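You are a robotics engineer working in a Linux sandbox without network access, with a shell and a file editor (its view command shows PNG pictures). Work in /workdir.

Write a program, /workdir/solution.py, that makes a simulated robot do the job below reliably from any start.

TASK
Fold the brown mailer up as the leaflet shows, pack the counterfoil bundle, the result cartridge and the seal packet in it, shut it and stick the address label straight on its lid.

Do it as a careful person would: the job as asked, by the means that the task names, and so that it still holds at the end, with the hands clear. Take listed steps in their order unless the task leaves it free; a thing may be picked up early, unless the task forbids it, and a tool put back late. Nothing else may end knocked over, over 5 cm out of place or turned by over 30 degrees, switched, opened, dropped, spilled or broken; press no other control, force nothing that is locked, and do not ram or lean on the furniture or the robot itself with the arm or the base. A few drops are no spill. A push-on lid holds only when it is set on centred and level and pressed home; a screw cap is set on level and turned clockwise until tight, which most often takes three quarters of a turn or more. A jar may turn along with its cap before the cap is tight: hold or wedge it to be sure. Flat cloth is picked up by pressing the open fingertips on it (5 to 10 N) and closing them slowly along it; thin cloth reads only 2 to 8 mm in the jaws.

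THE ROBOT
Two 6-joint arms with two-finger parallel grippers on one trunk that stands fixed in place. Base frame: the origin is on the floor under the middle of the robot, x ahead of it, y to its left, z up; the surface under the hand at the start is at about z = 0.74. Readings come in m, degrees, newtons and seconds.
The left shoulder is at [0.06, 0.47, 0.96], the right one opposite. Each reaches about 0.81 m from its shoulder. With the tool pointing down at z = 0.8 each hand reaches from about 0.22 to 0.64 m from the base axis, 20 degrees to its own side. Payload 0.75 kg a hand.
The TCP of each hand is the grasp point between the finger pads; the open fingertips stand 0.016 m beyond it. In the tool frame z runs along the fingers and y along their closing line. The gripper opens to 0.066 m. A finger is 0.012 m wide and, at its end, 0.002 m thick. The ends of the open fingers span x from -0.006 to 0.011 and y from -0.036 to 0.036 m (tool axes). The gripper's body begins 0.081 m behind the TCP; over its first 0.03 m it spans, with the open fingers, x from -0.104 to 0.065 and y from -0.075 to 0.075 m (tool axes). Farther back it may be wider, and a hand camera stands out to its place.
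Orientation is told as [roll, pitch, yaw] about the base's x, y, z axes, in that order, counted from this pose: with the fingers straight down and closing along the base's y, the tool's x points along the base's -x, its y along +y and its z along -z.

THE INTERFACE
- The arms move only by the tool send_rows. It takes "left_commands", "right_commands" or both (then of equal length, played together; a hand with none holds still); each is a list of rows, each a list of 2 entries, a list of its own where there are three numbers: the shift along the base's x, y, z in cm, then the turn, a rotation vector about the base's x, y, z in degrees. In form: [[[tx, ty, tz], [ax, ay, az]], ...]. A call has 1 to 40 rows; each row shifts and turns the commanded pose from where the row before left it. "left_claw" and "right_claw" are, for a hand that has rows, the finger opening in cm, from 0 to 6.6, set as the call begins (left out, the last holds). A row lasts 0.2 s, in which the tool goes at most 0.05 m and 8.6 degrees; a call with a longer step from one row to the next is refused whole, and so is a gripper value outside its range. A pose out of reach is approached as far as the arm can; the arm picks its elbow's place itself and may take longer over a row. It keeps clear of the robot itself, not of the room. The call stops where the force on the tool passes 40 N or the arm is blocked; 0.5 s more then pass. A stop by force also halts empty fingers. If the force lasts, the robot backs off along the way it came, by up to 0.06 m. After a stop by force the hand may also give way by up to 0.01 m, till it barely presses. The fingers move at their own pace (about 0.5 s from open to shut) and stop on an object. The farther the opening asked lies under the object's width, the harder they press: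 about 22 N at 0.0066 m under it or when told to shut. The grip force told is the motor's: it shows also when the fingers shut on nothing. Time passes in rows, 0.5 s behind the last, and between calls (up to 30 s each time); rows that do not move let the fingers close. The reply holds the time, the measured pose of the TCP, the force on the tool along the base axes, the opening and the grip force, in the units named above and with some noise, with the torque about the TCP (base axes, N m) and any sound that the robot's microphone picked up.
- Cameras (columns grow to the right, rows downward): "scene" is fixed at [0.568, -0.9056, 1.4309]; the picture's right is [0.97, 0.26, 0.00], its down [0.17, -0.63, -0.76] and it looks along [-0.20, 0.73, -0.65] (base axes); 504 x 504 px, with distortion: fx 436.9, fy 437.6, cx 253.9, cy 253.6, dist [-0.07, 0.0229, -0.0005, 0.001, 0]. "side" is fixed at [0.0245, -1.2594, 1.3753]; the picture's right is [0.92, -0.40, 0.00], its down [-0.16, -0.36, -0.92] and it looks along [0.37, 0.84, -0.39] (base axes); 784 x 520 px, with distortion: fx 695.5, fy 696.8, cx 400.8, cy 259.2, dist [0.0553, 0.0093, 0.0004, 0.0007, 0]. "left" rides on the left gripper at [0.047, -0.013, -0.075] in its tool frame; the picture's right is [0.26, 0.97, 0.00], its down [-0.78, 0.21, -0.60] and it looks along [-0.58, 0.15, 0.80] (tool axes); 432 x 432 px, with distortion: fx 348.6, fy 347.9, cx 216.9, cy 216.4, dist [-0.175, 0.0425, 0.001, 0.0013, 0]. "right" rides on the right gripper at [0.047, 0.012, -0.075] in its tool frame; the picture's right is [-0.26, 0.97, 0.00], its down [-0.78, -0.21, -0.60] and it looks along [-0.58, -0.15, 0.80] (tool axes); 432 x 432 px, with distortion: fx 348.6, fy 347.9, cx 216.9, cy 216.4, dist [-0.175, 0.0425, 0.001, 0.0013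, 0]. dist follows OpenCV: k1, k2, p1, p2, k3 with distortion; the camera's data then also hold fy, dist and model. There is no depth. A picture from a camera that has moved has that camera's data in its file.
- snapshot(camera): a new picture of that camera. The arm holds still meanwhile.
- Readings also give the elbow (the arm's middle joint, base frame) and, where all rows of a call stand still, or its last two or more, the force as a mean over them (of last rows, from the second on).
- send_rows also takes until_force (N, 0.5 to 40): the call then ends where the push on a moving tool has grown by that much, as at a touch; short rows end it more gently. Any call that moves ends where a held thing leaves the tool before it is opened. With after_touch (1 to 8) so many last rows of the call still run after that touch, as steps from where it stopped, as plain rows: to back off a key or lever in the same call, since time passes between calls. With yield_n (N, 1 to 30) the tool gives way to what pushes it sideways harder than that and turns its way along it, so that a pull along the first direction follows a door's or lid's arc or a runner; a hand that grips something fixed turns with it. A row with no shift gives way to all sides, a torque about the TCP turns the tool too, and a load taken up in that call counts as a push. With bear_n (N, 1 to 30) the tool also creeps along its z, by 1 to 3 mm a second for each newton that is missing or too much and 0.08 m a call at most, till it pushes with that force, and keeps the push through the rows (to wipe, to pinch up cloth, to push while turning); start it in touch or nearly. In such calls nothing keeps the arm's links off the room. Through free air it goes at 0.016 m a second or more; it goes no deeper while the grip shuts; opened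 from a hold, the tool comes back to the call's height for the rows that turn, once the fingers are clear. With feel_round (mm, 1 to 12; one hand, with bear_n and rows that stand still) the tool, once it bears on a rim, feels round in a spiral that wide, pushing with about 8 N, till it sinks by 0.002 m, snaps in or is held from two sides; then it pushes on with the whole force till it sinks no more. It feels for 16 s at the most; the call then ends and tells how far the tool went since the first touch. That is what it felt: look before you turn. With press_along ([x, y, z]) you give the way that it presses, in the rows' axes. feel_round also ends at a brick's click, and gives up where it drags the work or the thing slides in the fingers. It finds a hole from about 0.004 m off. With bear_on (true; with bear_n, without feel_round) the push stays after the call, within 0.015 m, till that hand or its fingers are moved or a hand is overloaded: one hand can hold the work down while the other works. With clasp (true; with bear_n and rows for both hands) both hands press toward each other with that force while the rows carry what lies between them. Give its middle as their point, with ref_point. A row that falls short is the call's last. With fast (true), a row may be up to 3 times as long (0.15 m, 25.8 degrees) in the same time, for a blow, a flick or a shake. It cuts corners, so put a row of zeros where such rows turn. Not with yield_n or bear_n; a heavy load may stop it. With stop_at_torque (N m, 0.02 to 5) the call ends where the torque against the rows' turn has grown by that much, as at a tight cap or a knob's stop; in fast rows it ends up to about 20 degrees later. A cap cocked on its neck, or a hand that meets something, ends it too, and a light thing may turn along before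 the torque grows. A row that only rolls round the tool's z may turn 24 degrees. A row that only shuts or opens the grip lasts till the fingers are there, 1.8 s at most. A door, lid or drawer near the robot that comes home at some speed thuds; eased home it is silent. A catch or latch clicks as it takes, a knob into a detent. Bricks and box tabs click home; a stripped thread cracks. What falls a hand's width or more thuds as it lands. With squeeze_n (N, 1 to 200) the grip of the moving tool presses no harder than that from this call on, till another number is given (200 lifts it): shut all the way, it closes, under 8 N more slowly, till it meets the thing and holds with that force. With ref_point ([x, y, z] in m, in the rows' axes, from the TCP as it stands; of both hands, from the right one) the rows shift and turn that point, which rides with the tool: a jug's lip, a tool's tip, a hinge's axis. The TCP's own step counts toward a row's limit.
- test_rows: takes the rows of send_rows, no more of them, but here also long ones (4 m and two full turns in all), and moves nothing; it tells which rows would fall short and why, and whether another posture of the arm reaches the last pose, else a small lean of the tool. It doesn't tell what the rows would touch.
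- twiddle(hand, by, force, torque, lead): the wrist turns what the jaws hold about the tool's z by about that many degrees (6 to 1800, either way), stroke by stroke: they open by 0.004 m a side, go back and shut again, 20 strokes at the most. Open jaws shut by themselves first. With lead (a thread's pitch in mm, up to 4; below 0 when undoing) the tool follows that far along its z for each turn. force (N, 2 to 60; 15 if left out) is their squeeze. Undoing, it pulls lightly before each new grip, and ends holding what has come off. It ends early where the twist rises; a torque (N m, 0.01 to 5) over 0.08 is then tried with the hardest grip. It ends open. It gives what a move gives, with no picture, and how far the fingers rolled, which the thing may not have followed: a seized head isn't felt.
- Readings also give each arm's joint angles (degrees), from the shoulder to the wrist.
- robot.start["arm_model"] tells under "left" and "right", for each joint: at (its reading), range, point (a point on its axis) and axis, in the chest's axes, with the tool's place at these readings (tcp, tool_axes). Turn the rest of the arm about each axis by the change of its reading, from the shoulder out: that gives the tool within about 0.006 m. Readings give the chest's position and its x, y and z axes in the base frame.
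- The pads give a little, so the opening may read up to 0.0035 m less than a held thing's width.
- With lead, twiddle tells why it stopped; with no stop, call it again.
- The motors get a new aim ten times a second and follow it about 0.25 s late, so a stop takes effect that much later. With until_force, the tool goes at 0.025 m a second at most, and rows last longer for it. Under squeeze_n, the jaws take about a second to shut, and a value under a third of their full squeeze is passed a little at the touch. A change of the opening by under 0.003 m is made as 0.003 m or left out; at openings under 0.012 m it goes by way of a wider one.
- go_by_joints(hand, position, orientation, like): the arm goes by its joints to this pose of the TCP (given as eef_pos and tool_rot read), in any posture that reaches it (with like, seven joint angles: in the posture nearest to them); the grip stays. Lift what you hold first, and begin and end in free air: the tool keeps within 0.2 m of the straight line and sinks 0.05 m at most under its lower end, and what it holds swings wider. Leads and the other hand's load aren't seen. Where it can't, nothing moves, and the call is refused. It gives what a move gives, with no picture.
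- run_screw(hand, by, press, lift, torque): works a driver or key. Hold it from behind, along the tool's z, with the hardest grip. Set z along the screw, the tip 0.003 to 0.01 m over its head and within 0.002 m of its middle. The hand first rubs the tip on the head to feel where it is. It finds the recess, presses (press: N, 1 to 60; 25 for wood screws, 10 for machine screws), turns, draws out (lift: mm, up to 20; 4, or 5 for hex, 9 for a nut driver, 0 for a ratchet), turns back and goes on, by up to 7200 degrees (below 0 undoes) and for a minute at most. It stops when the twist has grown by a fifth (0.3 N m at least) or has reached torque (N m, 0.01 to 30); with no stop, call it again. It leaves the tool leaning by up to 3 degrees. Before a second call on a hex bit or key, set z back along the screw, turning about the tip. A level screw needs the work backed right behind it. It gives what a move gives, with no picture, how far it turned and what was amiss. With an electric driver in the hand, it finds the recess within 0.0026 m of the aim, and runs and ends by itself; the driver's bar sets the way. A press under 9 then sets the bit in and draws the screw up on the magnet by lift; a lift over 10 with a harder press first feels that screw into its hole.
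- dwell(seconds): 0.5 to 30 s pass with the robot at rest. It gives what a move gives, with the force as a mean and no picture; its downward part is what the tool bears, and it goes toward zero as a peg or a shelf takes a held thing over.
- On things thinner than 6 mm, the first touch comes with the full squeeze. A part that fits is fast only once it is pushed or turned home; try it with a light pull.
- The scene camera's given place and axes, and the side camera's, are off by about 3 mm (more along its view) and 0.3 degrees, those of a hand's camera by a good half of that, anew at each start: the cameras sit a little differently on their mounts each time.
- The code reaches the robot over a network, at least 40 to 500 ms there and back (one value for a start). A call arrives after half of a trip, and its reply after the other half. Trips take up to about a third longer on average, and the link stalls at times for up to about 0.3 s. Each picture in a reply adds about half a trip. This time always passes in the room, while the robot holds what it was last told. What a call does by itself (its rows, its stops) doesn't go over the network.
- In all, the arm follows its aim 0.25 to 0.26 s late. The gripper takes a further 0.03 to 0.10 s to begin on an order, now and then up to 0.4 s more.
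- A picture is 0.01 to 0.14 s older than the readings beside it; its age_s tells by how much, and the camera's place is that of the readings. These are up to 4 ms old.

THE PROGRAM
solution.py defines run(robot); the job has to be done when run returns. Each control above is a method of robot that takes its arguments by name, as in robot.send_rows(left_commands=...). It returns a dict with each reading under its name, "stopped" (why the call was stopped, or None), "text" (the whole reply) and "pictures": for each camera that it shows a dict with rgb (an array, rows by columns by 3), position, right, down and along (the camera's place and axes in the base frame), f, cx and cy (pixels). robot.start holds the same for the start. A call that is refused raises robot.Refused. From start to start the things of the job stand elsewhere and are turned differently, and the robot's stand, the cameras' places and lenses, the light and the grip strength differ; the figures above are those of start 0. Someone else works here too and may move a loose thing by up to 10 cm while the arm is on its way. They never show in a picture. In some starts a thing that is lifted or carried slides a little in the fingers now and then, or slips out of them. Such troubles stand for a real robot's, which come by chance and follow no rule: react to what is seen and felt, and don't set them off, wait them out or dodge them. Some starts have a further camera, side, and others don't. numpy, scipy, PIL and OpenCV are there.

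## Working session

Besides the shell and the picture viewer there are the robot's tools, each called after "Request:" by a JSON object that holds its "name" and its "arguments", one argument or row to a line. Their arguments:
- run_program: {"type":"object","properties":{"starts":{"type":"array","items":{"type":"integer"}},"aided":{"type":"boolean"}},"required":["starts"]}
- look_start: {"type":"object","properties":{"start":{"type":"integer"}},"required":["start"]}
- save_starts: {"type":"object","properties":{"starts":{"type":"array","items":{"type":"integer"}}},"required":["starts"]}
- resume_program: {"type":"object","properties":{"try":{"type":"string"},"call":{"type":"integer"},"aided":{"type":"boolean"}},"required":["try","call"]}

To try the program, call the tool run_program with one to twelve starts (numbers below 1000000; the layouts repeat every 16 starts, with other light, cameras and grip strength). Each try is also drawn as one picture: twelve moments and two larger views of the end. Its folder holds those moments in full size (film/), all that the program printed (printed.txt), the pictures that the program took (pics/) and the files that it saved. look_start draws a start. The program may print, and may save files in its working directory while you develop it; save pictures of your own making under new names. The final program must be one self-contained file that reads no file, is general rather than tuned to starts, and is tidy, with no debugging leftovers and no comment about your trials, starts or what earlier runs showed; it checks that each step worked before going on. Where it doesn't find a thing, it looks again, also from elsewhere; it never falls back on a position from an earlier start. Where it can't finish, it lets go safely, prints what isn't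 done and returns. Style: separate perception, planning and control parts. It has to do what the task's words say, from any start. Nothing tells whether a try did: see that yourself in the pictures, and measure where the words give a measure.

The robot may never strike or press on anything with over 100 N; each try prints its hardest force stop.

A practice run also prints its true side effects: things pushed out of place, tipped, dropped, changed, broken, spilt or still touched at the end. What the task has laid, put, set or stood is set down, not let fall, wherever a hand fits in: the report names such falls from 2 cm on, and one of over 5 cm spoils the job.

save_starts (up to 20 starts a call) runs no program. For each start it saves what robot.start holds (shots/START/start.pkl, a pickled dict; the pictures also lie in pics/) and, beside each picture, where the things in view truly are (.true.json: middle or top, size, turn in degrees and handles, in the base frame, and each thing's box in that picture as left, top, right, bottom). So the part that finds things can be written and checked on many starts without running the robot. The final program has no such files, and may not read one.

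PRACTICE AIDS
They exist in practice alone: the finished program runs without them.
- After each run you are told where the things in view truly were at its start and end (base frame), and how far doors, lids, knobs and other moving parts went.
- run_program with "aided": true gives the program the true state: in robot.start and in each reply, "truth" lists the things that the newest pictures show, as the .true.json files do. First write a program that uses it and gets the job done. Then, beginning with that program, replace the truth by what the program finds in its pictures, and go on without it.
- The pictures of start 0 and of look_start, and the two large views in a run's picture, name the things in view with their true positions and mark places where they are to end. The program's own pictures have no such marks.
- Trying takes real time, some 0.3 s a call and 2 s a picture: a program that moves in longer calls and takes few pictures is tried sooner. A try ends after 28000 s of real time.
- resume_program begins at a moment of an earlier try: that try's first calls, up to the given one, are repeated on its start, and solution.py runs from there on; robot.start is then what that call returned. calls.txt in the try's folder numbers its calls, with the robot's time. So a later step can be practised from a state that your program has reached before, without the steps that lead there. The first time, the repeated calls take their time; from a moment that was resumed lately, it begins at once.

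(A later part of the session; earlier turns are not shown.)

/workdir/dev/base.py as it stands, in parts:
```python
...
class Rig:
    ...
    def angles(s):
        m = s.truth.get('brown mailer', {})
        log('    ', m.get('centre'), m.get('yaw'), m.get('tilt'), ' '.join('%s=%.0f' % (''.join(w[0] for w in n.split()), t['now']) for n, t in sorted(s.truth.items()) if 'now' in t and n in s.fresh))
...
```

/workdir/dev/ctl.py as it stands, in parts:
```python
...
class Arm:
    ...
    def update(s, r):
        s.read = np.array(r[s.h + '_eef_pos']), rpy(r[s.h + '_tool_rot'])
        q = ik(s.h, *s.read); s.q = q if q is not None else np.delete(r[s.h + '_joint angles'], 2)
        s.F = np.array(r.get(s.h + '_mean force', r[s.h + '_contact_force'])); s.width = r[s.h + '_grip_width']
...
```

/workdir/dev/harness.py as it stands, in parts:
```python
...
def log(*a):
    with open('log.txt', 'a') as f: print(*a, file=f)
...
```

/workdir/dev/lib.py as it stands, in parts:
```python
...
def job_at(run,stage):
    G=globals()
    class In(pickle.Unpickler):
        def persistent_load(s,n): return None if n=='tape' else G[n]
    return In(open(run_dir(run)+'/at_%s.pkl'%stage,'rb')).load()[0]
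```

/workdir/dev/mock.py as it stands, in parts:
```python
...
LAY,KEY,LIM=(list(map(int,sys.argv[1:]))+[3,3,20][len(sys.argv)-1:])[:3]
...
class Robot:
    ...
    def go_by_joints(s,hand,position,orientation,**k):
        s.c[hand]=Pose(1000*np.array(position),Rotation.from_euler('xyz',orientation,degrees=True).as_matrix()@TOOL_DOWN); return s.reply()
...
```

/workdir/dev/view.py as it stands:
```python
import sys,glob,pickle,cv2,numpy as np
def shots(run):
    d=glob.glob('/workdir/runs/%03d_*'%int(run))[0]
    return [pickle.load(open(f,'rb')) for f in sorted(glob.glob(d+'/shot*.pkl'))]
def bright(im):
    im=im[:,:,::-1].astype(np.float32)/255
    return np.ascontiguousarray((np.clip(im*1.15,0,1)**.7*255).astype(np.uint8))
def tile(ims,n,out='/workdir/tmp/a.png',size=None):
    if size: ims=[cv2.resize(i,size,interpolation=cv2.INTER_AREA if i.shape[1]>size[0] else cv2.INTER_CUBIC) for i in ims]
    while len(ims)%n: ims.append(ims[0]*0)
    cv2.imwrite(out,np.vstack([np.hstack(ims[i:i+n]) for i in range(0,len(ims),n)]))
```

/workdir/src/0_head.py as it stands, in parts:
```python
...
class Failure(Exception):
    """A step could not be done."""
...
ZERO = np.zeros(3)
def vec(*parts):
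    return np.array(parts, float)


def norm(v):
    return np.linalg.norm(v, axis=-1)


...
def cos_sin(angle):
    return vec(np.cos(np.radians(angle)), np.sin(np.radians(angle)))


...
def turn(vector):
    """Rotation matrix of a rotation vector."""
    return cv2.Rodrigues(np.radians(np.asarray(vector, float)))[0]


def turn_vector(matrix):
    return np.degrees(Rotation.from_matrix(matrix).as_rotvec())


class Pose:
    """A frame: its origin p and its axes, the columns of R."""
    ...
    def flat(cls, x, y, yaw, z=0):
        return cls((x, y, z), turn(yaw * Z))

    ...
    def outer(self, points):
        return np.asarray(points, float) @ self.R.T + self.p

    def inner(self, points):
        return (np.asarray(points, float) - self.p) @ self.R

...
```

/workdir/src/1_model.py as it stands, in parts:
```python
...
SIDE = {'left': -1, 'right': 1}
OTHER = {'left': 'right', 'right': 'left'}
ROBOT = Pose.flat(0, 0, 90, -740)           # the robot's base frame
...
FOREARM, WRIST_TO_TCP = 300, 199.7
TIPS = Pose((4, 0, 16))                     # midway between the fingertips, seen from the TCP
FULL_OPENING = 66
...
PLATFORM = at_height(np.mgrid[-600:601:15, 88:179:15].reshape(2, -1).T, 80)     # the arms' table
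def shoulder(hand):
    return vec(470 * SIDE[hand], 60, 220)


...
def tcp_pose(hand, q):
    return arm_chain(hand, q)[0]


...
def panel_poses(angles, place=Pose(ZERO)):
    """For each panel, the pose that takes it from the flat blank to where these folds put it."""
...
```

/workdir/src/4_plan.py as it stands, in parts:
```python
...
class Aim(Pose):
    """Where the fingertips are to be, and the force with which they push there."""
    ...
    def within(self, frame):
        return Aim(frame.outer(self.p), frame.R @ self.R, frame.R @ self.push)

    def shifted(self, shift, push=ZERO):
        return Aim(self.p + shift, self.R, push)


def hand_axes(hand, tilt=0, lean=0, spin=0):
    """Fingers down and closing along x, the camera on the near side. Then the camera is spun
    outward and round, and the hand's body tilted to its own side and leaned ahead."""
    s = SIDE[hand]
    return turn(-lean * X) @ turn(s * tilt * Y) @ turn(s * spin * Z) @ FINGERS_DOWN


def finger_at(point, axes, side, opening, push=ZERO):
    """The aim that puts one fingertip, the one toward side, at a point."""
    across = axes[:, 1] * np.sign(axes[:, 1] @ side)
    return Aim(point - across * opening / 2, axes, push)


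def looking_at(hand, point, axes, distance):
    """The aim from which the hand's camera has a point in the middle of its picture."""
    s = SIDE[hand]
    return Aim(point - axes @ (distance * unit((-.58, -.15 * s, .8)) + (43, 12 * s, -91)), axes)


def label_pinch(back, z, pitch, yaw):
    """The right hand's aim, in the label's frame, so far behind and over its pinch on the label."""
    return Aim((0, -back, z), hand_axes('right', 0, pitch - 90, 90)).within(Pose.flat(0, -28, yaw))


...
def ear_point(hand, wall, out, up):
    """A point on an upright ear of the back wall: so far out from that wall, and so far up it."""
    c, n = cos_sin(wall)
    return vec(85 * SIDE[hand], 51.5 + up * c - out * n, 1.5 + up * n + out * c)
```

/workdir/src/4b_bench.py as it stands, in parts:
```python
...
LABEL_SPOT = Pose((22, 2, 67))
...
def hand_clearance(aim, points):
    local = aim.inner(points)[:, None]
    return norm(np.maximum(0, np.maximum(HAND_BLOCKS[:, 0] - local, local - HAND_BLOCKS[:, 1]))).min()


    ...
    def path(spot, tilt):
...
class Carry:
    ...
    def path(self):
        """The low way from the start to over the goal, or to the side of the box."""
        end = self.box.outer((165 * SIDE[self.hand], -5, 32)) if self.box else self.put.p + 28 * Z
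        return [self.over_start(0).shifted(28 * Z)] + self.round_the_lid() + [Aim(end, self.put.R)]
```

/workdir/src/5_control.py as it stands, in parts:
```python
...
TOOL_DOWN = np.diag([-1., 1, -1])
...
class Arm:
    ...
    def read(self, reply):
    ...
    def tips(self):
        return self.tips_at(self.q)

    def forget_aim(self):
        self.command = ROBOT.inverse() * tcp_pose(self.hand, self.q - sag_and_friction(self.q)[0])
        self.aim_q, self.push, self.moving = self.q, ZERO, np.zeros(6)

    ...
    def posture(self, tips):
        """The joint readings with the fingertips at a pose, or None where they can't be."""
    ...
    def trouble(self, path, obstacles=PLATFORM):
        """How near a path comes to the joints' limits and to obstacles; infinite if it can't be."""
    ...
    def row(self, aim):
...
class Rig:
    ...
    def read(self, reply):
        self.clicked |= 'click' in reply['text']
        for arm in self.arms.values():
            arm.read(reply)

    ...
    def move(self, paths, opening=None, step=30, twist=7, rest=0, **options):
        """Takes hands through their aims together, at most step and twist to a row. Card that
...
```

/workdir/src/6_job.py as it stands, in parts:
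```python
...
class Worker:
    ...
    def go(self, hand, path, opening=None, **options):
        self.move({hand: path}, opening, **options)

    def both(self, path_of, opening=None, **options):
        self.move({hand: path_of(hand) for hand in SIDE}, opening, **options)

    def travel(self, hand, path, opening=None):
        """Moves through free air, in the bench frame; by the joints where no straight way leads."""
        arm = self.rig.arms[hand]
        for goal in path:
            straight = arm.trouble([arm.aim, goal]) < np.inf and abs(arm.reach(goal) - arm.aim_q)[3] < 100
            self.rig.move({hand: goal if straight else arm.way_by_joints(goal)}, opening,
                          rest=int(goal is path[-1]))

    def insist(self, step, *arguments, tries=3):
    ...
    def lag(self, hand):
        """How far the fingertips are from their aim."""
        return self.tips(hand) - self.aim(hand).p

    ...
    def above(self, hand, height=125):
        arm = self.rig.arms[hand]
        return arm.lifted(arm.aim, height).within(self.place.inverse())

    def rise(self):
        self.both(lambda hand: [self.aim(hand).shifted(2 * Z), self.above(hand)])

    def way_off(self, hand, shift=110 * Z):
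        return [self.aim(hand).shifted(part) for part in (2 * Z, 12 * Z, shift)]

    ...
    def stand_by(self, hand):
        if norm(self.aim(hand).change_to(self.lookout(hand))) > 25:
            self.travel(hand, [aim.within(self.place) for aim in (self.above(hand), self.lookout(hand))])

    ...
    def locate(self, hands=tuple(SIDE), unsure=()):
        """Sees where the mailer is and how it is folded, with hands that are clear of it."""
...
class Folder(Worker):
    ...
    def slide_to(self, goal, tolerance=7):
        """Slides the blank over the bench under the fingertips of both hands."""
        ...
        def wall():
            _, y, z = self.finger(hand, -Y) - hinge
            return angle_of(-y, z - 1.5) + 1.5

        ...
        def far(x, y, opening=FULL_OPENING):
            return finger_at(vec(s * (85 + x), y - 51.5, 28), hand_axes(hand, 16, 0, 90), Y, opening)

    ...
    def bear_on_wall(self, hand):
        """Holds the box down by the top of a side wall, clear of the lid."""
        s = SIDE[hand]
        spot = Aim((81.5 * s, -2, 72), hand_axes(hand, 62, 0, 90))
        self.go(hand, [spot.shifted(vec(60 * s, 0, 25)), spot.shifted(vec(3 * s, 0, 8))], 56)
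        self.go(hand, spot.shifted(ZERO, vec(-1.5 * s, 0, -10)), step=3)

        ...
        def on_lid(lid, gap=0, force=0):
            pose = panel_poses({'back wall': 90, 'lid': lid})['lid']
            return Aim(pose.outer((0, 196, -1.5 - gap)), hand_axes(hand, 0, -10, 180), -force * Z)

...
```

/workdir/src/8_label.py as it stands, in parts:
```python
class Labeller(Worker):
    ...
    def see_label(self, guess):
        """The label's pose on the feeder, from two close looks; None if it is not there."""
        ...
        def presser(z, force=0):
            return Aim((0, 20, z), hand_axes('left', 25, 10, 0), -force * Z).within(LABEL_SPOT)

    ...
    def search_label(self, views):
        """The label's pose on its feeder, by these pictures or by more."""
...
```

```bash
cd /workdir && grep -v -e '|' runs/070_start7/log.txt | cut -c1-600
```

```text
== address at call 454
   .. fit_label [-0.2, -0.2, np.float64(-0.3)]
label 364,232,-35 75.0 [-0.3  0.2 -0.8 -0.3  2.2 -1.3]
{'stopped': None, 'text': "right hand would fall short: row 1 (row 1: the arm would meet the robot's body; short by 0.038 m and 17.0 degrees; no clear posture reaches the last pose from here; it does with the tool turned by [10.0, 7.0, -9.0] degrees about the base axes)", 'right hand would fall short': "row 1 (row 1: the arm would meet the robot's body; short by 0.038 m and 17.0 degrees; no clear posture reaches the last pose from here; it does with the tool turned by [10.0, 7.0, -9.0] degrees about the base axes)", 'pictures': {}} [ 69.  33. 123. -27.  84.  79.]
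yaw -45: 25:38B/0 35:26B/0 45:14B/0 50:4B/5 55:ok/14 60:ok/24 65:ok/33 70:ok/42
yaw -30: 25:37B/0 35:32B/0 45:23B/0 50:19B/4 55:16B/14 60:15B/24 65:6B/33 70:ok/42
yaw -15: 25:38B/0 35:34B/0 45:30B/0 50:27B/5 55:23B/14 60:21B/24 65:16B/33 70:12B/42
{'stopped': None, 'text': "right hand would fall short: row 1 (row 1: the arm would meet the robot's body; short by 0.027 m and 0.0 degrees; no clear posture reaches the last pose from here)", 'right hand would fall short': "row 1 (row 1: the arm would meet the robot's body; short by 0.027 m and 0.0 degrees; no clear posture reaches the last pose from here)", 'pictures': {}} [ 76.   1. 152. -44.  48.  58.]
{'stopped': None, 'text': "right hand would fall short: row 1 (row 1: the arm would meet the robot's body; short by 0.017 m and 2.0 degrees; no clear posture reaches the last pose from here; it does with the tool turned by [-4.0, 29.0, -6.0] degrees about the base axes)", 'right hand would fall short': "row 1 (row 1: the arm would meet the robot's body; short by 0.017 m and 2.0 degrees; no clear posture reaches the last pose from here; it does with the tool turned by [-4.0, 29.0, -6.0] degrees about the base axes)", 'pictures': {}} [ 62.  -8. 154. -31.  39.  33.]
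yaw 0: 25:40B/0 35:35B/0 45:32B/0 50:29B/5 55:27B/14 60:24B/24 65:20B/33 70:17B/41
yaw 15: 25:40B/0 35:37B/0 45:34B/0 50:31B/5 55:29B/14 60:27B/24 65:23B/33 70:19B/41
yaw 30: 25:44B/0 35:38B/0 45:35B/1 50:33B/8 55:31B/15 60:28B/24 65:24B/32 70:19B/41
yaw 45: 25:54B/0 35:48B/0 45:41B/0 50:35B/7 55:31B/14 60:28B/23 65:24B/32 70:18B/41
== end at call 516
```

```bash
cd /workdir && cat dev/lib.py | head -30; cat > tmp/t.py <<'E'
import sys; sys.path.insert(0,'dev')
from lib import *
job=job_at('070_start7','end'); arm=job.rig.arms['right']
import re
for l in open('runs/070_start7/log.txt'):
    if not l.startswith('yaw'): continue
    yaw=int(l.split()[1][:-1])
    for p,s in re.findall(r' (\d+):(\d+|ok)',l[7:]):
        p=int(p)
        if p<45 or p in(50,60): continue
        a=label_pinch(25,110,57,0).within(job.label); b=label_pinch(0,0,p,yaw).within(job.label)
        t=1-(0 if s=='ok' else int(s))/norm(a.p-b.p)
        m=Aim(a.p+t*(b.p-a.p),turn(t*turn_vector(b.R@a.R.T))@a.R); q=arm.posture(m); T=tcp_pose('right',q)
        print(yaw,p,s,'q',q.round(),'wrist',T.outer((0,0,-200)).round(),'cam',T.outer((60,0,-75)).round(),'rail',T.outer((0,75,-75)).round(),'mid',T.outer((0,0,-100)).round())
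E
python3 tmp/t.py
```

```text
import glob,pickle,sys,json,time
exec(''.join(open(f).read() for f in sorted(glob.glob('/workdir/src/*.py'))))
exec(open('/workdir/dev/view.py').read())
np.set_printoptions(precision=2,suppress=True,linewidth=200)
def q_of(r,h): return joint_angles(h,ROBOT*Pose(1000*np.array(r[h+'_eef_pos']),Rotation.from_euler('xyz',r[h+'_tool_rot'],degrees=True).as_matrix()@np.diag([-1.,1,-1])))
def old_views(d):
    S=[pickle.load(open(f,'rb')) for f in sorted(glob.glob(d+'/shot*.pkl'))]; V=[]
    for s in S:
        v=View(s['cam'],s,q_of(s['r'],s['cam']) if s['cam'] in SIDE else None); v.tag=s['tag']; v.truth=s['truth']; v.raw=s['rgb']; v.r=s['r']; V.append(v)
    return V
def true_pose(t): return Pose.flat(-1000*t['centre'][1],1000*t['centre'][0],t['yaw']+90)
def set_tint(v,w):
    if np.ndim(w): v.bench_tint=w
    else: v.bench_tint=np.median(v.tint[v.lit&(abs(v.warmth-w)<.03)],0)
def run_dir(run): return glob.glob('/workdir/runs/%s*'%run)[0]
def tape_of(run):
    f=open(run_dir(run)+'/tape.pkl','rb'); T={}
    while True:
        try: r=pickle.load(f); T.update([r if isinstance(r,tuple) else (len(T),r)])
        except EOFError: return T
def views_of(run,only=None):
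    T=tape_of(run); V=[]
    for f in sorted(glob.glob(run_dir(run)+'/view*.pkl')):
        d=pickle.load(open(f,'rb'))
        if only and d['n'] not in only: continue
        p=T[d['n']]['pictures'][d['camera']]; v=View(d['camera'],p,d['q']); v.raw=np.asarray(p['rgb']); v.d=d; v.n=d['n']; v.pose=Pose(*d['pose']); set_tint(v,d['warmth']); V.append(v)
    return V
def true_state(v):
    T=v.d['truth']; P=true_pose(T['brown mailer']); ang={n:t['now'] for n,t in T.items() if 'now' in t}
    for n in sorted(T,key=lambda n:n in v.d['fresh']):
-45 45 14 q [ 67.  13. 134. -26.  70.  70.] wrist [204. 170. 245.] cam [300. 134. 151.] rail [230. 178. 101.] mid [269. 188. 170.]
-45 55 ok q [ 62.  10. 137. -23.  62.  69.] wrist [228. 189. 251.] cam [305. 143. 146.] rail [233. 192. 106.] mid [282. 199. 168.]
-45 65 ok q [ 57.   4. 142. -20.  54.  63.] wrist [260. 195. 270.] cam [318. 145. 154.] rail [240. 194. 125.] mid [299. 202. 178.]
-45 70 ok q [ 54.   0. 144. -18.  50.  59.] wrist [277. 198. 277.] cam [325. 146. 157.] rail [245. 195. 135.] mid [308. 204. 182.]
-30 45 23 q [ 74.   8. 140. -32.  66.  65.] wrist [220. 133. 256.] cam [321. 123. 161.] rail [241. 146. 112.] mid [276. 166. 180.]
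-30 55 16 q [ 69.   4. 142. -29.  60.  62.] wrist [240. 148. 267.] cam [327. 129. 161.] rail [243. 153. 122.] mid [287. 175. 183.]
-30 65 6 q [ 62.  -0. 145. -25.  52.  55.] wrist [266. 168. 275.] cam [336. 138. 159.] rail [248. 162. 130.] mid [301. 187. 183.]
-30 70 ok q [ 58.  -2. 147. -22.  47.  51.] wrist [282. 179. 277.] cam [341. 143. 157.] rail [252. 169. 135.] mid [310. 194. 182.]
-15 45 30 q [ 79.   3. 145. -37.  63.  61.] wrist [240. 106. 264.] cam [339. 119. 168.] rail [256. 123. 121.] mid [286. 151. 188.]
-15 55 23 q [ 74.  -1. 147. -34.  57.  56.] wrist [256. 123. 274.] cam [345. 126. 168.] rail [257. 128. 129.] mid [295. 161. 190.]
-15 65 16 q [ 67.  -5. 149. -30.  50.  48.] wrist [276. 143. 283.] cam [353. 135. 168.] rail [261. 135. 139.] mid [306. 172. 192.]
-15 70 12 q [ 62.  -7. 150. -27.  47.  42.] wrist [288. 155. 287.] cam [357. 140. 167.] rail [264. 140. 144.] mid [312. 179. 193.]
0 45 32 q [ 83.  -2. 150. -41.  60.  59.] wrist [262.  87. 267.] cam [355. 119. 170.] rail [272. 107. 123.] mid [298. 140. 190.]
0 55 27 q [ 77.  -6. 151. -39.  54.  51.] wrist [274. 105. 278.] cam [360. 127. 172.] rail [274. 111. 133.] mid [304. 150. 194.]
0 65 20 q [ 69.  -9. 152. -34.  48.  41.] wrist [290. 127. 287.] cam [367. 137. 172.] rail [278. 117. 142.] mid [313. 163. 196.]
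0 70 17 q [ 65. -11. 152. -30.  45.  34.] wrist [299. 140. 291.] cam [371. 143. 172.] rail [280. 121. 147.] mid [318. 170. 197.]
15 45 34 q [ 86.  -6. 154. -46.  57.  56.] wrist [285.  73. 269.] cam [371. 122. 171.] rail [291.  95. 125.] mid [310. 132. 192.]
15 55 29 q [ 79. -10. 155. -43.  51.  47.] wrist [295.  92. 280.] cam [375. 131. 174.] rail [293.  98. 135.] mid [315. 143. 196.]
15 65 23 q [ 71. -13. 155. -37.  45.  33.] wrist [306. 116. 289.] cam [380. 142. 175.] rail [297. 104. 144.] mid [321. 156. 199.]
15 70 19 q [ 66. -14. 155. -33.  42.  25.] wrist [313. 130. 292.] cam [383. 149. 174.] rail [299. 109. 149.] mid [325. 164. 199.]
30 45 35 q [ 88. -11. 159. -51.  53.  53.] wrist [310.  64. 270.] cam [385. 127. 172.] rail [310.  87. 126.] mid [323. 127. 193.]
30 55 31 q [ 81. -15. 159. -47.  48.  41.] wrist [316.  84. 282.] cam [387. 137. 175.] rail [313.  90. 136.] mid [326. 138. 198.]
30 65 24 q [ 71. -17. 159. -40.  41.  25.] wrist [324. 109. 290.] cam [391. 150. 175.] rail [317.  96. 145.] mid [330. 152. 200.]
30 70 19 q [ 65. -18. 158. -35.  38.  14.] wrist [329. 124. 292.] cam [393. 159. 174.] rail [320. 101. 148.] mid [333. 161. 199.]
45 45 41 q [ 89. -17. 162. -53.  52.  48.] wrist [330.  61. 278.] cam [394. 133. 178.] rail [326.  82. 133.] mid [333. 124. 200.]
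45 55 31 q [ 81. -20. 163. -51.  44.  35.] wrist [339.  80. 282.] cam [398. 146. 175.] rail [334.  86. 136.] mid [338. 135. 198.]
45 65 24 q [ 70. -22. 162. -42.  37.  14.] wrist [343. 106. 290.] cam [400. 160. 176.] rail [339.  93. 145.] mid [340. 150. 200.]
45 70 18 q [ 63. -21. 161. -35.  33.  -0.] wrist [346. 123. 291.] cam [401. 171. 173.] rail [343.  99. 147.] mid [342. 159. 198.]
```

View /workdir/start0/pics/000_side.png

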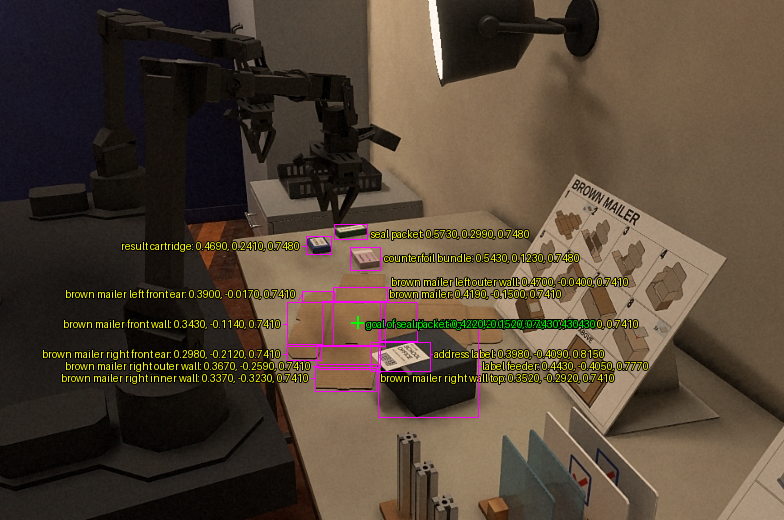

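```bash
cd /workdir
./ed 6 <<'E'
        for _ in range(4):
            if self.angles['front wall'] < 8:
                self.lift_edge(hand, hinge, -Y, hand_axes(hand, 0, -16, 90), 65, 23, (30, 34))
=====
        for _ in range(8):
            if self.angles['front wall'] < 7:
                self.lift_edge(hand, hinge, -Y, hand_axes(hand, 0, -16, 90), 65, 23, 30)
#####
        for force in (15, 16, 17, 18, 19, 20, 21):
            if wall() < 146:
=====
        for force in np.arange(14.5, 21, .7):
            if wall() < 145:
#####
        return self.angles['front wall'] > 85

=====
        return self.angles['front wall'] > 86

    def square_front(self, hand):
        """Rocks the front wall between open fingers, till it is left just short of upright."""
        def astride(y):
            return Aim((50 * SIDE[hand], y - 51.5, 55), hand_axes(hand, 16, 0, 90))

        back = -19
        for _ in range(4):
            if 85.8 < self.angles['front wall'] < 89.3:
                return
            start = astride(-62 * cos_sin(self.angles['front wall'])[0])
            self.go(hand, [start.shifted(60 * Z), start.shifted(20 * Z)], 40)
            self.go(hand, [start, *map(astride, (18, 26, 26, -10, -15, back, back, -8))], step=8)
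            self.go(hand, self.above(hand), step=15)
            self.angles['front wall'] = 88
            self.locate([hand])
            back += np.clip(87.7 - self.angles['front wall'], -3, 3)

#####
        self.go(hand, [far(-33, 56), far(-35, 56).shifted(27 * Z)], step=10)
        self.go(hand, [far(-33, y, 30).shifted(27 * Z) for y in (22, 36, 36, 18)], 30, step=8)
        self.go(hand, self.above(hand), step=15)
        self.angles[f'{hand} front ear'] = 90
        self.locate([hand])
        return caught
=====
        self.go(hand, [far(-33, 56), far(-35, 56).shifted(45 * Z)], step=10)
        self.go(hand, self.above(hand))
        self.angles.update({'front wall': 84, f'{hand} front ear': 90})
        self.locate([hand])
        self.square_front(hand)
        return caught
#####
    def lift_edge(self, hand, hinge, out, axes, length, force, angles):
.....
    def raise_front(self):
=====
    def lift_edge(self, hand, hinge, out, axes, length, force, angle):
        """Raises the free edge of a flat flap by pushing on it, so that a gap stays under it."""
        def at(x, z, push=ZERO):
            return finger_at(hinge + x * out + z * Z, axes, out, FULL_OPENING, push)

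        holder = self.aim(OTHER[hand])
        braced = holder.shifted(ZERO, holder.push + (force - 12) * (out - .5 * Z))
        self.go(hand, [at(length + 8, 100), at(length + 8, 12)], FULL_OPENING)
        self.go(hand, at(length + 5, -2, -3 * Z), step=4)
        floor = self.lag(hand)[2] - 2
        self.move({hand: at(length - 2, floor, -force * out - 3 * Z), OTHER[hand]: braced}, step=3)
        floor, slack = floor + self.lag(hand)[2], self.lag(hand) @ out - 2
        path, lift = [], np.interp(force, (12, 23), (1.5, 7))
        for a in (0, 1.5, 3, *np.linspace(5, angle, 12)):
            c, n = cos_sin(a)
            push = -force * (c * out + n * Z) + min(a / 15, 1) * lift * (c * Z - n * out)
            path.append(at(length * c + slack, floor + length * n, push))
        self.go(hand, path, step=5)
        self.move({hand: at(length + 10, floor + length * cos_sin(angle)[1] + 8), OTHER[hand]: holder})

    def raise_front(self):
#####
48, 12, [33])
=====
48, 12, 33)
#####
85, 12, [29])
=====
85, 12, 29)
#####
        def low(hand, wall, lean, force=0):
.....
        self.rise()
=====
        def pinch(hand, wall, out, up, lean, force):
            for tilt in range(20):
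                aim = Aim(ear_point(hand, wall, out, up) + SIDE[hand] * out * cos_sin(tilt)[1] * X,
                          hand_axes(hand, tilt, lean, 180), -force * Z)
                if norm(stretch(hand, aim.within(self.place))) < 586:
                    break
            return aim

        def low(hand, wall, lean, force=0):
            return pinch(hand, wall, 40, 12, lean, force)

        def high(wall, lean, force=0):
            return pinch('left', wall, 30, 44, lean, force)

        self.rise()
#####
        self.both(lambda hand: [low(hand, 0, 10).shifted(70 * Z), low(hand, 0, 10)], 26)
=====
        self.both(lambda hand: [Aim(ear_point(hand, 0, z, 12), low(hand, 0, lean).R)
                                for z, lean in ((95, 4), (60, 9))] + [low(hand, 0, 10)], 26)
#####
        spot = Aim((81.5 * s, -2, 72), hand_axes(hand, 62, 0, 90))
.....
    def press_lid(self, hand):
=====
        spot = Aim((84 * s, -2, 72), hand_axes(hand, 62, 0, 90))
        self.go(hand, [spot.shifted(vec(60 * s, 0, 25)), spot.shifted(8 * Z)], 56)
        self.go(hand, spot.shifted(ZERO, -10 * Z), step=3)

    def tuck_in(self, hand):
        """Brings the lid down by the fold of its tuck flap, which is bent to pass the front wall."""
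        def over_fold(lid, bend, opening=None):
            poses = panel_poses({'back wall': 90, 'lid': lid, 'tuck flap': bend})
            lean = 3 - .48 * lid
            near, across = poses['tuck flap'].outer((5 * SIDE[hand], 252, -1.5)), turn(-lean * X) @ Y
            opening = opening or -(poses['lid'].inner(near)[2] + 1.5) / (across @ poses['lid'].R[:, 2])
            return finger_at(near, hand_axes(hand, 22, lean, 90), -Y, opening, -4 * Z), opening

        self.locate(unsure=['lid'])
        self.bear_on_wall(OTHER[hand])
        self.locate([hand], ['lid', 'tuck flap'])
        lid, bend = self.lid_angle, self.angles['tuck flap']
        start = over_fold(lid, bend - 15, 52)[0]
        self.go(hand, [self.above(hand, 235), start.shifted(vec(100 * SIDE[hand], 0, 45)), start.shifted(30 * Z)], 52)
        self.go(hand, [start, over_fold(1.2 * lid, bend + 15, 52)[0], over_fold(1.33 * lid, 110, 52)[0]], step=8)
        for pose in ((1.33 * lid + 3, 112), (22, 112), (38, 115), (50, 118), (58, 117), (68, 106)):
            if pose[0] > 1.33 * lid:
                self.go(hand, *over_fold(*pose), step=4)
        self.rig.grip([hand], 58)
        self.go(hand, self.aim(hand).shifted(vec(0, -25, 60)), step=10)
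        self.go(OTHER[hand], self.way_off(OTHER[hand], vec(-80 * SIDE[hand], 0, 40)))
        self.angles.update({'lid': 66, 'tuck flap': 100})
        self.locate(unsure=['lid', 'tuck flap'])
        return self.lid_angle > 52 and self.angles['tuck flap'] > 82

    def press_lid(self, hand):
#####
        lid = self.angles['back wall'] + self.angles['lid'] - 90
        self.go(OTHER[hand], self.way_off(OTHER[hand], vec(-80 * SIDE[hand], 0, 40)))
        self.go(hand, [on_lid(lid, 12).shifted(vec(100 * SIDE[hand], 0, 40)), on_lid(lid, 12)], 50)
        self.go(hand, [on_lid(lid), on_lid(lid + 3, 0, 6), on_lid(90, 0, 12)], step=4, rest=2)
        self.go(hand, self.way_off(hand, 70 * Z))
        self.angles.update({'lid': 90, 'tuck flap': 90})
        self.locate(unsure=['lid'])
=====
        lid = self.lid_angle
        self.go(hand, [on_lid(lid, 12).shifted(vec(100 * SIDE[hand], 0, 40)), on_lid(lid, 12)], 50)
        self.go(hand, [on_lid(lid), on_lid(lid + 3, 0, 6), on_lid(90, 0, 12)], step=4, rest=2)
        down = self.tips(hand)[2] < 71
        self.go(hand, self.way_off(hand, 70 * Z))
        self.angles.update({'lid': 90, 'tuck flap': 90})
        self.locate(unsure=['lid'])
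        return down and self.lid_angle > 72
#####
    def obstacles(self):
=====
    @property
    def lid_angle(self):
        """How far the lid has come down from upright."""
        return self.angles['back wall'] + self.angles['lid'] - 90

    def obstacles(self):
E
./ed 5 <<'E'
        out = aim.outer(-TIPS.p - WRIST_TO_TCP * Z) - shoulder(self.hand)
=====
        out = stretch(self.hand, aim)
#####
    def grip(self, hands, opening, **options):
=====
    def allows(self, hand, path):
        """Whether the robot finds a path clear of itself."""
        arm = copy(self.arms[hand])
        rows = [[part.tolist() for part in arm.row(aim)] for aim in path]
        return 'short by' not in self.robot.test_rows(**{f'{hand}_commands': rows})['text']

    def grip(self, hands, opening, **options):
#####
        self.read(self.robot.go_by_joints(hand=hand, position=position.tolist(), orientation=angles.tolist(),
.....
        arm.aim_q, arm.command = q, Pose(1000 * position, axes)
=====
        with suppress(self.robot.Refused):
            self.read(self.robot.go_by_joints(hand=hand, position=position.tolist(), orientation=angles.tolist(),
                                              like=np.insert(q, 2, 0).round(1).tolist()))
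            arm.forget_aim()
            axes = Rotation.from_euler('xyz', angles, degrees=True).as_matrix() @ TOOL_DOWN
            arm.aim_q, arm.command = q, Pose(1000 * position, axes)
E
./ed 1 <<'E'
def arm_chain(hand, q):
=====
def stretch(hand, tips):
    """The way from the shoulder to the wrist, with the fingertips at a pose."""
    return tips.outer(-TIPS.p - WRIST_TO_TCP * Z) - shoulder(hand)


def arm_chain(hand, q):
E
./ed 4_ <<'E'
    return Aim((0, -back, z), hand_axes('right', 0, pitch - 90, 90)).within(Pose.flat(0, -28, yaw))
=====
    pinch = Pose.flat(0, -28 - abs(yaw) / 20, yaw)
    return Aim((0, -back, z), hand_axes('right', 0, pitch - 90, 90)).within(pinch)


def peeling_path(label, pitch, yaw):
    """Four aims up to the pinch on a label's free end, then those that lift it off."""
    c, n = cos_sin(pitch)
    way_in = ((25, 110), (45 * c, 45 * n + 30), (34 * c, 34 * n - 2), (0, 0))
    way_out = ((1, 6), (5, 16), (12, 32), (22, 55), (25, 110))
    return ([label_pinch(back, z, pitch, yaw).within(label) for back, z in way_in]
            + [label_pinch(0, z, pitch, yaw).shifted(-back * Y).within(label) for back, z in way_out])
E
./ed 8 <<'E'
    def peel_label(self):
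.....
    def lay_label(self, yaw):
        """Lays the pinched label on the lid, as the left camera sees it; False if none is held."""
        def holding(z, back=0, pitch=18):
            return label_pinch(back, z, pitch, yaw).within(spot)
=====
    def choose_pinch(self):
        """The flattest and straightest pinch on the label (pitch, yaw) that there is room for."""
        costs = {(pitch, yaw): self.rig.arms['right'].trouble(peeling_path(self.label, pitch, yaw))
                 + (pitch / 25)**2 + abs(yaw) / 10
                 for pitch, yaw in product(range(25, 61, 5), range(-64, 65, 8))}
        pinches = sorted((pinch for pinch in costs if costs[pinch] < np.inf), key=costs.get)
        for pinch in pinches:
            path = peeling_path(self.label, *pinch)
            if pinch == pinches[0]:
                self.travel('right', path[:1], 26)
            if self.rig.allows('right', path):
                return pinch
        raise Failure('there is no room for a hand at the label')

    def laying_pitch(self, place, yaw):
        """The least pitch at which the right hand can lay the label on a box, or None."""
        for pitch in (18, 21, 24):
            path = [label_pinch(back, 7, pitch, yaw).within(place * LABEL_SPOT) for back in (0, 20)]
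            if self.rig.arms['right'].trouble(path) < .1:
                return pitch
        return None

    def turn_box_for(self, yaw):
        """Slides the shut box to where the label can be laid on it from this side."""
        places = [Pose.flat(*place) for place in product((-30, 0, 30), (385, 400), range(-50, 51, 10))]
        places = [place for place in places if self.laying_pitch(place, yaw) == 18]
        if places:
            self.stand_by('right')
            self.slide_to(min(places, key=lambda place: norm(place.p - self.place.p) + abs(place.yaw + .7 * yaw)), 15)

    def peel_label(self, pitch, yaw):
        path = peeling_path(self.label, pitch, yaw)
        self.travel('right', path[:3], 26)
        self.rig.move({'right': path[3]}, step=6, rest=1)
        self.rig.grip(['right'], 0, rest=2)
        self.rig.move({'right': path[4:]}, step=4)

    def lay_label(self, yaw):
        """Lays the pinched label on the lid, as the left camera sees it; False if none is held."""
        def holding(z, back=0, steeper=0):
            return label_pinch(back, z, pitch + steeper, yaw).within(spot)
#####
        spot = LABEL_SPOT
        self.locate(['left'])
=====
        self.locate(['left'])
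        spot, pitch = LABEL_SPOT, self.laying_pitch(self.place, yaw) or 27
#####
holding(24, 20, 26)], step=3)
        self.go('right', [holding(65, 22, 26), holding(75, 22, 26).shifted(150 * X)])
=====
holding(24, 20, 8)], step=3)
        self.go('right', [holding(65, 22, 8), holding(75, 22, 8).shifted(150 * self.place.R[0])])
#####
        self.stand_by('left')
        return self.lay_label(self.peel_label())
=====
        self.stand_by('left')
        self.label = self.see_label(self.label) or self.search_label([])
        pitch, yaw = self.choose_pinch()
        if not self.laying_pitch(self.place, yaw):
            self.turn_box_for(yaw)
        self.peel_label(pitch, yaw)
        return self.lay_label(yaw)
E
./ed 9 <<'E'
        hand = self.nearer_hand
        self.tuck_in(hand)
        self.press_lid(hand)
=====
        self.insist(self.tuck_in, self.nearer_hand)
        self.insist(self.press_lid, self.nearer_hand)
#####
        if self.place.p[1] < 358:
            self.slide_to(Pose.flat(self.place.p[0], 385, 0), 15)
        self.insist(self.stick_label)
=====
        self.insist(self.stick_label)
E
./ed dev/mock.py <<'E'
    def dwell(s,seconds):
=====
    def test_rows(s,right_commands):
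        R=s.c['right'].R
        for a,b in right_commands: R=turn(b)@R
        return {'text':'short by' if LAY==7 and (ROBOT.R@R)[1,2]>.08 else 'ok'}
    def dwell(s,seconds):
E
./build x4 && ./mockall 8 0
```

```text
-- 1   platform send<peel_label 11 478 right
-- 14   platform send<lay_label 10 460 right
```

```bash
cd /workdir && python3 dev/mock.py 14 8 15; grep -A14 '== address' tmp/mock0/log.txt | cut -c1-150;  python3 dev/mock.py 7 7 15; grep -A32 '== address' tmp/mock0/log.txt | cut -c1-150
```

```text
mock 484 calls 923 s ['-66,370,26', '-70,402,0', '-60,352,0']
  hands send<raise_back 7 225 rail rail row 1
  hands send<seat_tab 0 299 rail rail row 1
  hands send<hold_wall 14 281 rail rail row 1
  hands send<let_go 3 283 rail rail row 8
  hands send<roll_side 9 298 rail rail row 1
  platform send<lay_label 10 460 right
== address at call 439
440 travel |R 190,-204,189 e0,0,0 F0,0,0 w66 | 
442 travel |R 171,-261,132 e0,0,0 F0,0,0 w66 | 
444 travel |R 195,-184,185 e0,0,0 F0,0,0 w26 | 
446 travel |R 195,-184,185 e0,0,0 F0,0,0 w26 | 
447 travel |R 180,-189,124 e0,0,0 F0,0,0 w26 | 
448 travel |R 189,-186,87 e0,0,0 F0,0,0 w26 | 
449 peel_label |R 219,-177,75 e0,0,0 F0,0,0 w26 | 
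450 peel_label |R 219,-177,75 e0,0,0 F0,0,0 w5 | 
451 peel_label |R 195,-184,185 e0,0,0 F0,0,0 w5 | 
452 locate |L -170,197,130 e0,0,0 F0,0,0 w66 | 
453  SEE ag1.00 err 12.3,8.7,-51.0 
454 travel |R 6,-25,182 e0,0,0 F0,0,0 w5 | 
455 lay_label |L -75,77,171 e0,0,0 F0,0,0 w66 |R 6,-25,115 e0,0,0 F0,0,0 w5 | 
457 lay_label |R 6,-25,74 e0,0,0 F0,0,0 w5 | 
mock 522 calls 1017 s ['0,402,0', '0,372,0']
  hands send<seat_tab 5 316 rail rail row 3
  hands send<let_go 14 299 rail rail row 8
  hands send<slide_to 10 474 rail rail row 16
  hands send<rise 15 477 rail rail row 2
  platform send<peel_label 7 486 right
  hands send<lay_label 0 490 f-0 motor row 8
== address at call 462
463 travel |R 298,36,189 e0,0,0 F0,0,0 w66 | 
465 travel |R 337,109,188 e0,0,0 F0,0,0 w66 | 
467 travel |R 266,44,185 e0,0,0 F0,0,0 w26 | 
481 travel |R 266,44,185 e0,0,0 F0,0,0 w26 | 
482 travel |R 124,145,130 e0,0,0 F0,0,0 w26 | 
483 rise |L -328,-115,130 e0,0,0 F0,-1,0 w66 |R 124,145,130 e0,0,0 F0,0,0 w26 | 
484 locate |L -328,-115,130 e0,0,0 F0,-1,0 w66 |R 124,145,130 e0,0,0 F0,0,0 w66 | 
486  SEE ag1.00 err -113.6,34.8,30.0 
487 slide_to |L -173,1,77 e0,0,0 F0,-1,0 w12 |R -55,69,77 e0,0,0 F0,0,0 w12 | 
488 slide_to |L -173,1,67 e0,0,0 F0,-1,0 w12 |R -55,69,67 e0,0,0 F0,0,0 w12 | 
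489 slide_to |L -151,-5,123 e0,0,0 F0,-1,0 w12 |R -104,123,123 e0,0,0 F0,0,0 w12 | 
490 rise |L -151,-5,125 e0,0,0 F0,-1,0 w12 |R -104,123,125 e0,0,0 F0,0,0 w12 | 
491 locate |L -195,-194,130 e0,0,0 F0,-1,0 w66 |R -17,296,130 e0,0,0 F0,0,0 w66 | 
493  SEE ag1.00 err -127.6,59.1,70.0 
494 travel |R 247,54,185 e0,0,0 F0,0,0 w26 | 
495 travel |R 233,46,124 e0,0,0 F0,0,0 w26 | 
496 travel |R 241,51,87 e0,0,0 F0,0,0 w26 | 
497 peel_label |R 268,66,75 e0,0,0 F0,0,0 w26 | 
498 peel_label |R 268,66,75 e0,0,0 F0,0,0 w5 | 
499 peel_label |R 266,41,185 e0,0,0 F0,0,0 w5 | 
500 locate |L -195,-194,130 e0,0,0 F0,-1,0 w66 | 
501  SEE ag1.00 err -127.6,59.1,70.0 
502 travel |R -93,70,182 e0,0,0 F0,0,0 w5 | 
503 lay_label |L -141,-51,171 e0,0,0 F0,-1,0 w66 |R -93,70,115 e0,0,0 F0,0,0 w5 | 
505 lay_label |R -93,70,74 e0,0,0 F0,0,0 w5 | 
506 lay_label |L -141,87,74 e0,0,0 F0,-1,0 w6 | 
507 lay_label |L -141,87,67 e0,0,0 F0,-1,0 w6 | 
508 lay_label |R -93,70,77 e0,0,0 F0,0,0 w8 | 
509 lay_label |R -88,51,91 e0,0,0 F0,0,0 w8 | 
510 lay_label |R 42,124,142 e0,0,0 F0,0,0 w8 | 
511 lay_label |L -141,87,87 e0,0,0 F0,-1,0 w6 | 
512 travel |L -141,87,125 e0,0,0 F0,-1,0 w6 | 
```

```bash
cd /workdir && ./ed 8 <<'E'
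            path = [label_pinch(back, 7, pitch, yaw).within(place * LABEL_SPOT) for back in (0, 20)]
=====
            path = [label_pinch(back, z, pitch + steeper, yaw).within(place * LABEL_SPOT)
                    for back, z, steeper in ((0, 7, 0), (24, 13, 0), (27, 24, 8))]
#####
            return Aim((0, 20, z), hand_axes('left', 25, 10, 0), -force * Z).within(LABEL_SPOT)
=====
            return Aim(z * Z, hand_axes('left', 25, 10, 0), -force * Z).within(far_end)
#####
        self.locate(['left'])
        spot, pitch
=====
        far_end = LABEL_SPOT * Pose.flat(-yaw / 4, 20, yaw)
        self.locate(['left'])
        spot, pitch
#####
        self.move({'left': looking_at('left', spot.p + 12 * Z, hand_axes('left', 12, 0, 90), 260),
=====
        self.move({'left': looking_at('left', spot.p + 12 * Z, far_end.R @ hand_axes('left', 12, 0, 90), 260),
#####
presser(85).shifted(-100 * X)
=====
presser(85).shifted(-100 * far_end.R[:, 0])
E
./ed 5 <<'E'
                gap = min(hand_clearance(aim, obstacles), hand_clearance(tcp_pose(self.hand, q) * TIPS, PLATFORM))
                if gap < 3:
=====
                gap = min(hand_clearance(aim, obstacles) + 4, hand_clearance(tcp_pose(self.hand, q) * TIPS, PLATFORM))
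                if gap < 7:
#####
        heights = np.linspace(self.aim.p[2], goal.p[2], 11)
=====
        heights = np.linspace(self.aim.p[2], goal.p[2], 11) + 25 * cos_sin(np.linspace(0, 180, 11))[1]
#####
kept from sinking under the straight line
=====
kept above the straight line
E
./build x4; python3 dev/mock.py 14 8 15 | grep -v 'rail rail'; python3 dev/mock.py 7 7 15 | grep -v 'rail rail'; ./res 069_start7 shut
```

```text
mock 497 calls 950 s ['-66,370,26', '-70,402,0', '-60,352,0']
mock 493 calls 951 s ['0,402,0', '0,372,0']
EXC Failure('the left hand cannot reach [ 20. 422. 112.]') [('f', 2185), ('address', 2087), ('insist', 1262), ('stick_label', 2000), ('lay_label', 1957), ('go', 1246), ('move', 1242), ('move', 1182), ('plan', 1153), ('<genexpr>', 1153), ('rows_needed', 1068), ('way_to', 1064), ('reach', 1056)]
  platform send<peel_label 12 484 right
  hands send<lay_label 13 490 f-3 dummy row 10
== shut at call 431
```

```bash
cd /workdir && ./ed 8 <<'E'
            return Aim(z * Z, hand_axes('left', 25, 10, 0), -force * Z).within(far_end)
=====
            return self.in_reach('left', (Aim(z * Z, hand_axes('left', 25, lean, 0), -force * Z).within(far_end)
                                          for lean in range(10, -10, -1)))
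E
./ed 6 <<'E'
            for tilt in range(20):
.....
        def low(hand, wall, lean, force=0):
=====
            return self.in_reach(hand, (
                Aim(ear_point(hand, wall, out, up) + SIDE[hand] * out * cos_sin(tilt)[1] * X,
                    hand_axes(hand, tilt, lean, 180), -force * Z) for tilt in range(20)))

        def low(hand, wall, lean, force=0):
#####
    def above(self, hand, height=125):
=====
    def in_reach(self, hand, aims):
        """The first of these aims for which the arm need not stretch out fully."""
        return min(aims, key=lambda aim: max(586, norm(stretch(hand, aim.within(self.place)))))

    def above(self, hand, height=125):
E
./build x4; python3 dev/mock.py 7 7 15 | grep -v 'rail rail'; ./res 069_start7 shut
```

```text
mock 522 calls 1015 s ['0,402,0', '0,372,0']
  platform send<peel_label 12 484 right
  hands send<lay_label 13 490 f-3 dummy row 10
== shut at call 431
```

Request:
{"name": "resume_program", "arguments": {
  "try": "069_start7",
  "call": 431,
  "aided": true
}}

```text
start 7: the program ran to its end; ended at 1217 s after 123 calls; force stops 0; side effects: none; picture: runs/071_start7/film.png
truly, at the start (base frame, m): brown mailer middle [0.285, -0.081, 0.741], turned -120.0 degrees; counterfoil bundle middle [0.581, 0.312, 0.748], turned -168.0 degrees; brown mailer inside top [0.289, -0.083, 0.743], turned -120.0 degrees; result cartridge middle [0.469, 0.177, 0.748], turned -51.0 degrees; seal packet middle [0.589, 0.18, 0.748], turned 136.0 degrees; address label middle [0.233, -0.364, 0.815], turned -125.0 degrees; mailer leaflet middle [0.649, -0.404, 0.873], turned -101.0 degrees; brown mailer left inner wall middle [0.382, 0.085, 0.741], turned to -0.0 degrees (shut 90.0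, open 0.0); brown mailer left wall top middle [0.364, 0.055, 0.741], turned to -0.0 degrees (shut 90.0, open 0.0); printed panel middle [0.399, -0.7, 0.803], turned -98.0 degrees; brown mailer left outer wall middle [0.346, 0.024, 0.741], turned to -0.0 degrees (shut 90.0, open 0.0); label feeder middle [0.271, -0.39, 0.777], turned -125.0 degrees; printed panel middle [0.363, -0.695, 0.803], turned -98.0 degrees; brown mailer left front ear middle [0.268, 0.054, 0.741], turned to -0.0 degrees (shut 90.0, open 0.0); window panel middle [0.328, -0.69, 0.803], turned -98.0 degrees; brown mailer left back ear middle [0.411, -0.03, 0.741], turned to 0.0 degrees (shut 90.0, open 0.0)
truly, at the end (base frame, m): brown mailer middle [0.399, 0.003, 0.741], turned -50.0 degrees; counterfoil bundle middle [0.401, 0.004, 0.768], turned -139.0 degrees; brown mailer inside top [0.402, 0.006, 0.743], turned -50.0 degrees; result cartridge middle [0.382, 0.023, 0.751], turned 40.0 degrees; seal packet middle [0.417, -0.018, 0.751], turned -139.0 degrees; address label middle [0.411, -0.008, 0.806], turned -49.0 degrees; brown mailer lid middle [0.399, 0.003, 0.804], turned to 91.5 degrees (shut 90.0, open 0.0); brown mailer right wall top middle [0.454, -0.062, 0.806], turned to 94.2 degrees (shut 90.0, open 0.0); brown mailer front wall middle [0.359, -0.03, 0.774], turned to 89.2 degrees (shut 90.0, open 0.0); brown mailer tuck flap middle [0.362, -0.028, 0.773], turned to 88.1 degrees (shut 90.0, open 0.0); brown mailer left wall top middle [0.344, 0.068, 0.806], turned to 94.6 degrees (shut 90.0, open 0.0); brown mailer right lid wing middle [0.446, -0.05, 0.781], turned to 103.2 degrees (shut 90.0, open 0.0); brown mailer right front ear middle [0.432, -0.081, 0.773], turned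 to 89.5 degrees (shut 90.0, open 0.0); brown mailer right inner wall middle [0.452, -0.059, 0.774], turned to 85.2 degrees (shut 90.0, open 0.0); brown mailer left lid wing middle [0.353, 0.06, 0.781], turned to 100.5 degrees (shut 90.0, open 0.0); brown mailer right outer wall middle [0.456, -0.064, 0.774], turned to 89.6 degrees (shut 90.0, open 0.0)
truly, parts that move: brown mailer left inner wall turns from 90 (shut) to 0 (open) degrees: -0 at the start, -0 to 111.2 on the way, 84.8 at the end; brown mailer left wall top turns from 90 (shut) to 0 (open) degrees: -0 at the start, -0.1 to 99.5 on the way, 94.6 at the end; brown mailer left outer wall turns from 90 (shut) to 0 (open) degrees: -0 at the start, -0.1 to 90.4 on the way, 89.6 at the end; brown mailer left front ear turns from 90 (shut) to 0 (open) degrees: -0 at the start, -37.9 to 172 on the way, 89.5 at the end; brown mailer left back ear turns from 90 (shut) to 0 (open) degrees: 0 at the start, 0 to 172 on the way, 89.5 at the end; brown mailer right back ear turns from 90 (shut) to 0 (open) degrees: 0 at the start, -0.1 to 172 on the way, 89.5 at the end; brown mailer right lid wing turns from 90 (shut) to 0 (open) degrees: 0 at the start, 0 to 172 on the way, 103.2 at the end; brown mailer right inner wall turns from 90 (shut) to 0 (open) degrees: -0 at the start, -0 to 111 on the way, 85.2 at the end
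```

```bash
cd /workdir && W=150 ./st 071 shut end | sed -E 's/ (cb|rc|sp)=[-0-9,]+//g'; ./build x4
```

```text
== shut at call 431
434  SEE ag0.81 err -1.2,2.2,-0.5 fw~89 bw~90 tf~60 lfe~89 lbe~93 llw~98 low~90 lwt~94 liw~86 rfe~89 rbe~92 rlw~103 row~90 rwt~94 riw~86
435 bear_on_wal |R 83,-2,79 e0,-1,-1 F3,-3,2 w56 | rfe=89 tf=59
438  SEE ag0.81 err -2.2,2.2,-0.4 
440 tuck_in |L -8,43,151 e-1,-3,-3 F0,0,6 w52 | l=5 tf=115
441 tuck_in |L -7,25,152 e0,-3,0 F8,8,4 w35 | l=9 tf=110 box=-10,392,-3
442 tuck_in |L -9,3,141 e-1,1,3 F5,5,4 w36 | l=22 tf=108
443 tuck_in |L -8,-15,121 e-1,-2,2 F5,3,3 w36 | l=40
444 tuck_in |L -7,-22,106 e0,-3,3 F4,1,4 w39 | l=51
445 tuck_in |L -7,-27,88 e-1,-5,-5 F2,0,4 w42 | l=65 tf=106
446 tuck_in |L -8,-27,79 e-2,2,-1 F2,2,6 w46 | l=70 tf=104
447 tuck_in |L -8,-25,82 e-2,5,2 F1,2,3 w58 | fw=87 l=65
448 tuck_in |L -7,-55,139 e-1,-1,-1 F4,3,-3 w58 | l=63
452  SEE ag0.82 err -1.1,2.5,-0.8 bw~92 l~61 tf~103
453 press_lid |L -2,-14,113 e-1,-3,-1 F-6,-5,0 w50 | liw=85
454 press_lid |L -5,-26,65 e-5,-1,-3 F-2,0,19 w49 | fw=89 l=92 tf=88
458  SEE ag0.80 err -0.6,1.9,-0.9 l~84 tf~90
== address at call 458
   .. fit_label [-0.1, -0.2, np.float64(0.0)]
478  SEE ag0.80 err -0.5,1.8,-0.9 
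481 slide_to |L -67,-1,123 e-1,-2,0 F1,0,-4 w12 |R 72,1,124 e1,0,1 F0,1,-4 w12 | box=-2,398,40
485  SEE ag0.85 err -0.1,1.4,0.2 fw~87 l~89
489 peel_label |R 143,-370,74 e0,0,-1 F-1,1,2 w26 | al=366,235,74,-35,16
490 peel_label |R 144,-370,74 e0,0,-1 F0,2,1 w0 | al=364,234,72,-35,1
491 peel_label |R 118,-377,185 e-1,0,0 F1,1,-4 w0 | al=364,233,75,-35,0
493  SEE ag0.88 err -1.9,1.0,0.2 fw~90 l~85
   .. fit_label None
   .. fit_label [0.1, 0.0, np.float64(0.1)]
517 peel_label |R 142,-370,76 e-2,0,1 F-5,3,10 w4 | al=367,233,82,-33,5
518 peel_label |R 119,-378,185 e-1,0,0 F0,1,-4 w0 | al=348,214,172,-39,38
520  SEE ag0.87 err -2.0,1.3,0.1 
521 travel |R 21,-29,181 e1,-1,-1 F4,-6,1 w0 | al=23,3,172,1,21
522 lay_label |L -77,96,169 e-2,0,-2 F-7,-2,-1 w66 |R 21,-28,114 e1,0,-1 F3,-6,2 w0 | al=22,3,105,1,21
   .. fit_label [4.3, 3.1, np.float64(-1.9)]
524 lay_label |R 16,-31,72 e-1,-1,-2 F3,-5,3 w0 | al=18,2,73,1,15
527 lay_label |R 16,-30,76 e-1,1,-1 F-3,5,-4 w8 | al=18,2,73,1,11
528 lay_label |R 0,-43,91 e0,-1,0 F-5,6,-4 w8 | al=16,2,69,1,10
530 lay_label |L 32,26,86 e-1,2,-1 F1,-1,-3 w6 | al=16,2,66,1,3
   .. fit_label [-2.8, -1.3, np.float64(-0.2)]
== end at call 553
```

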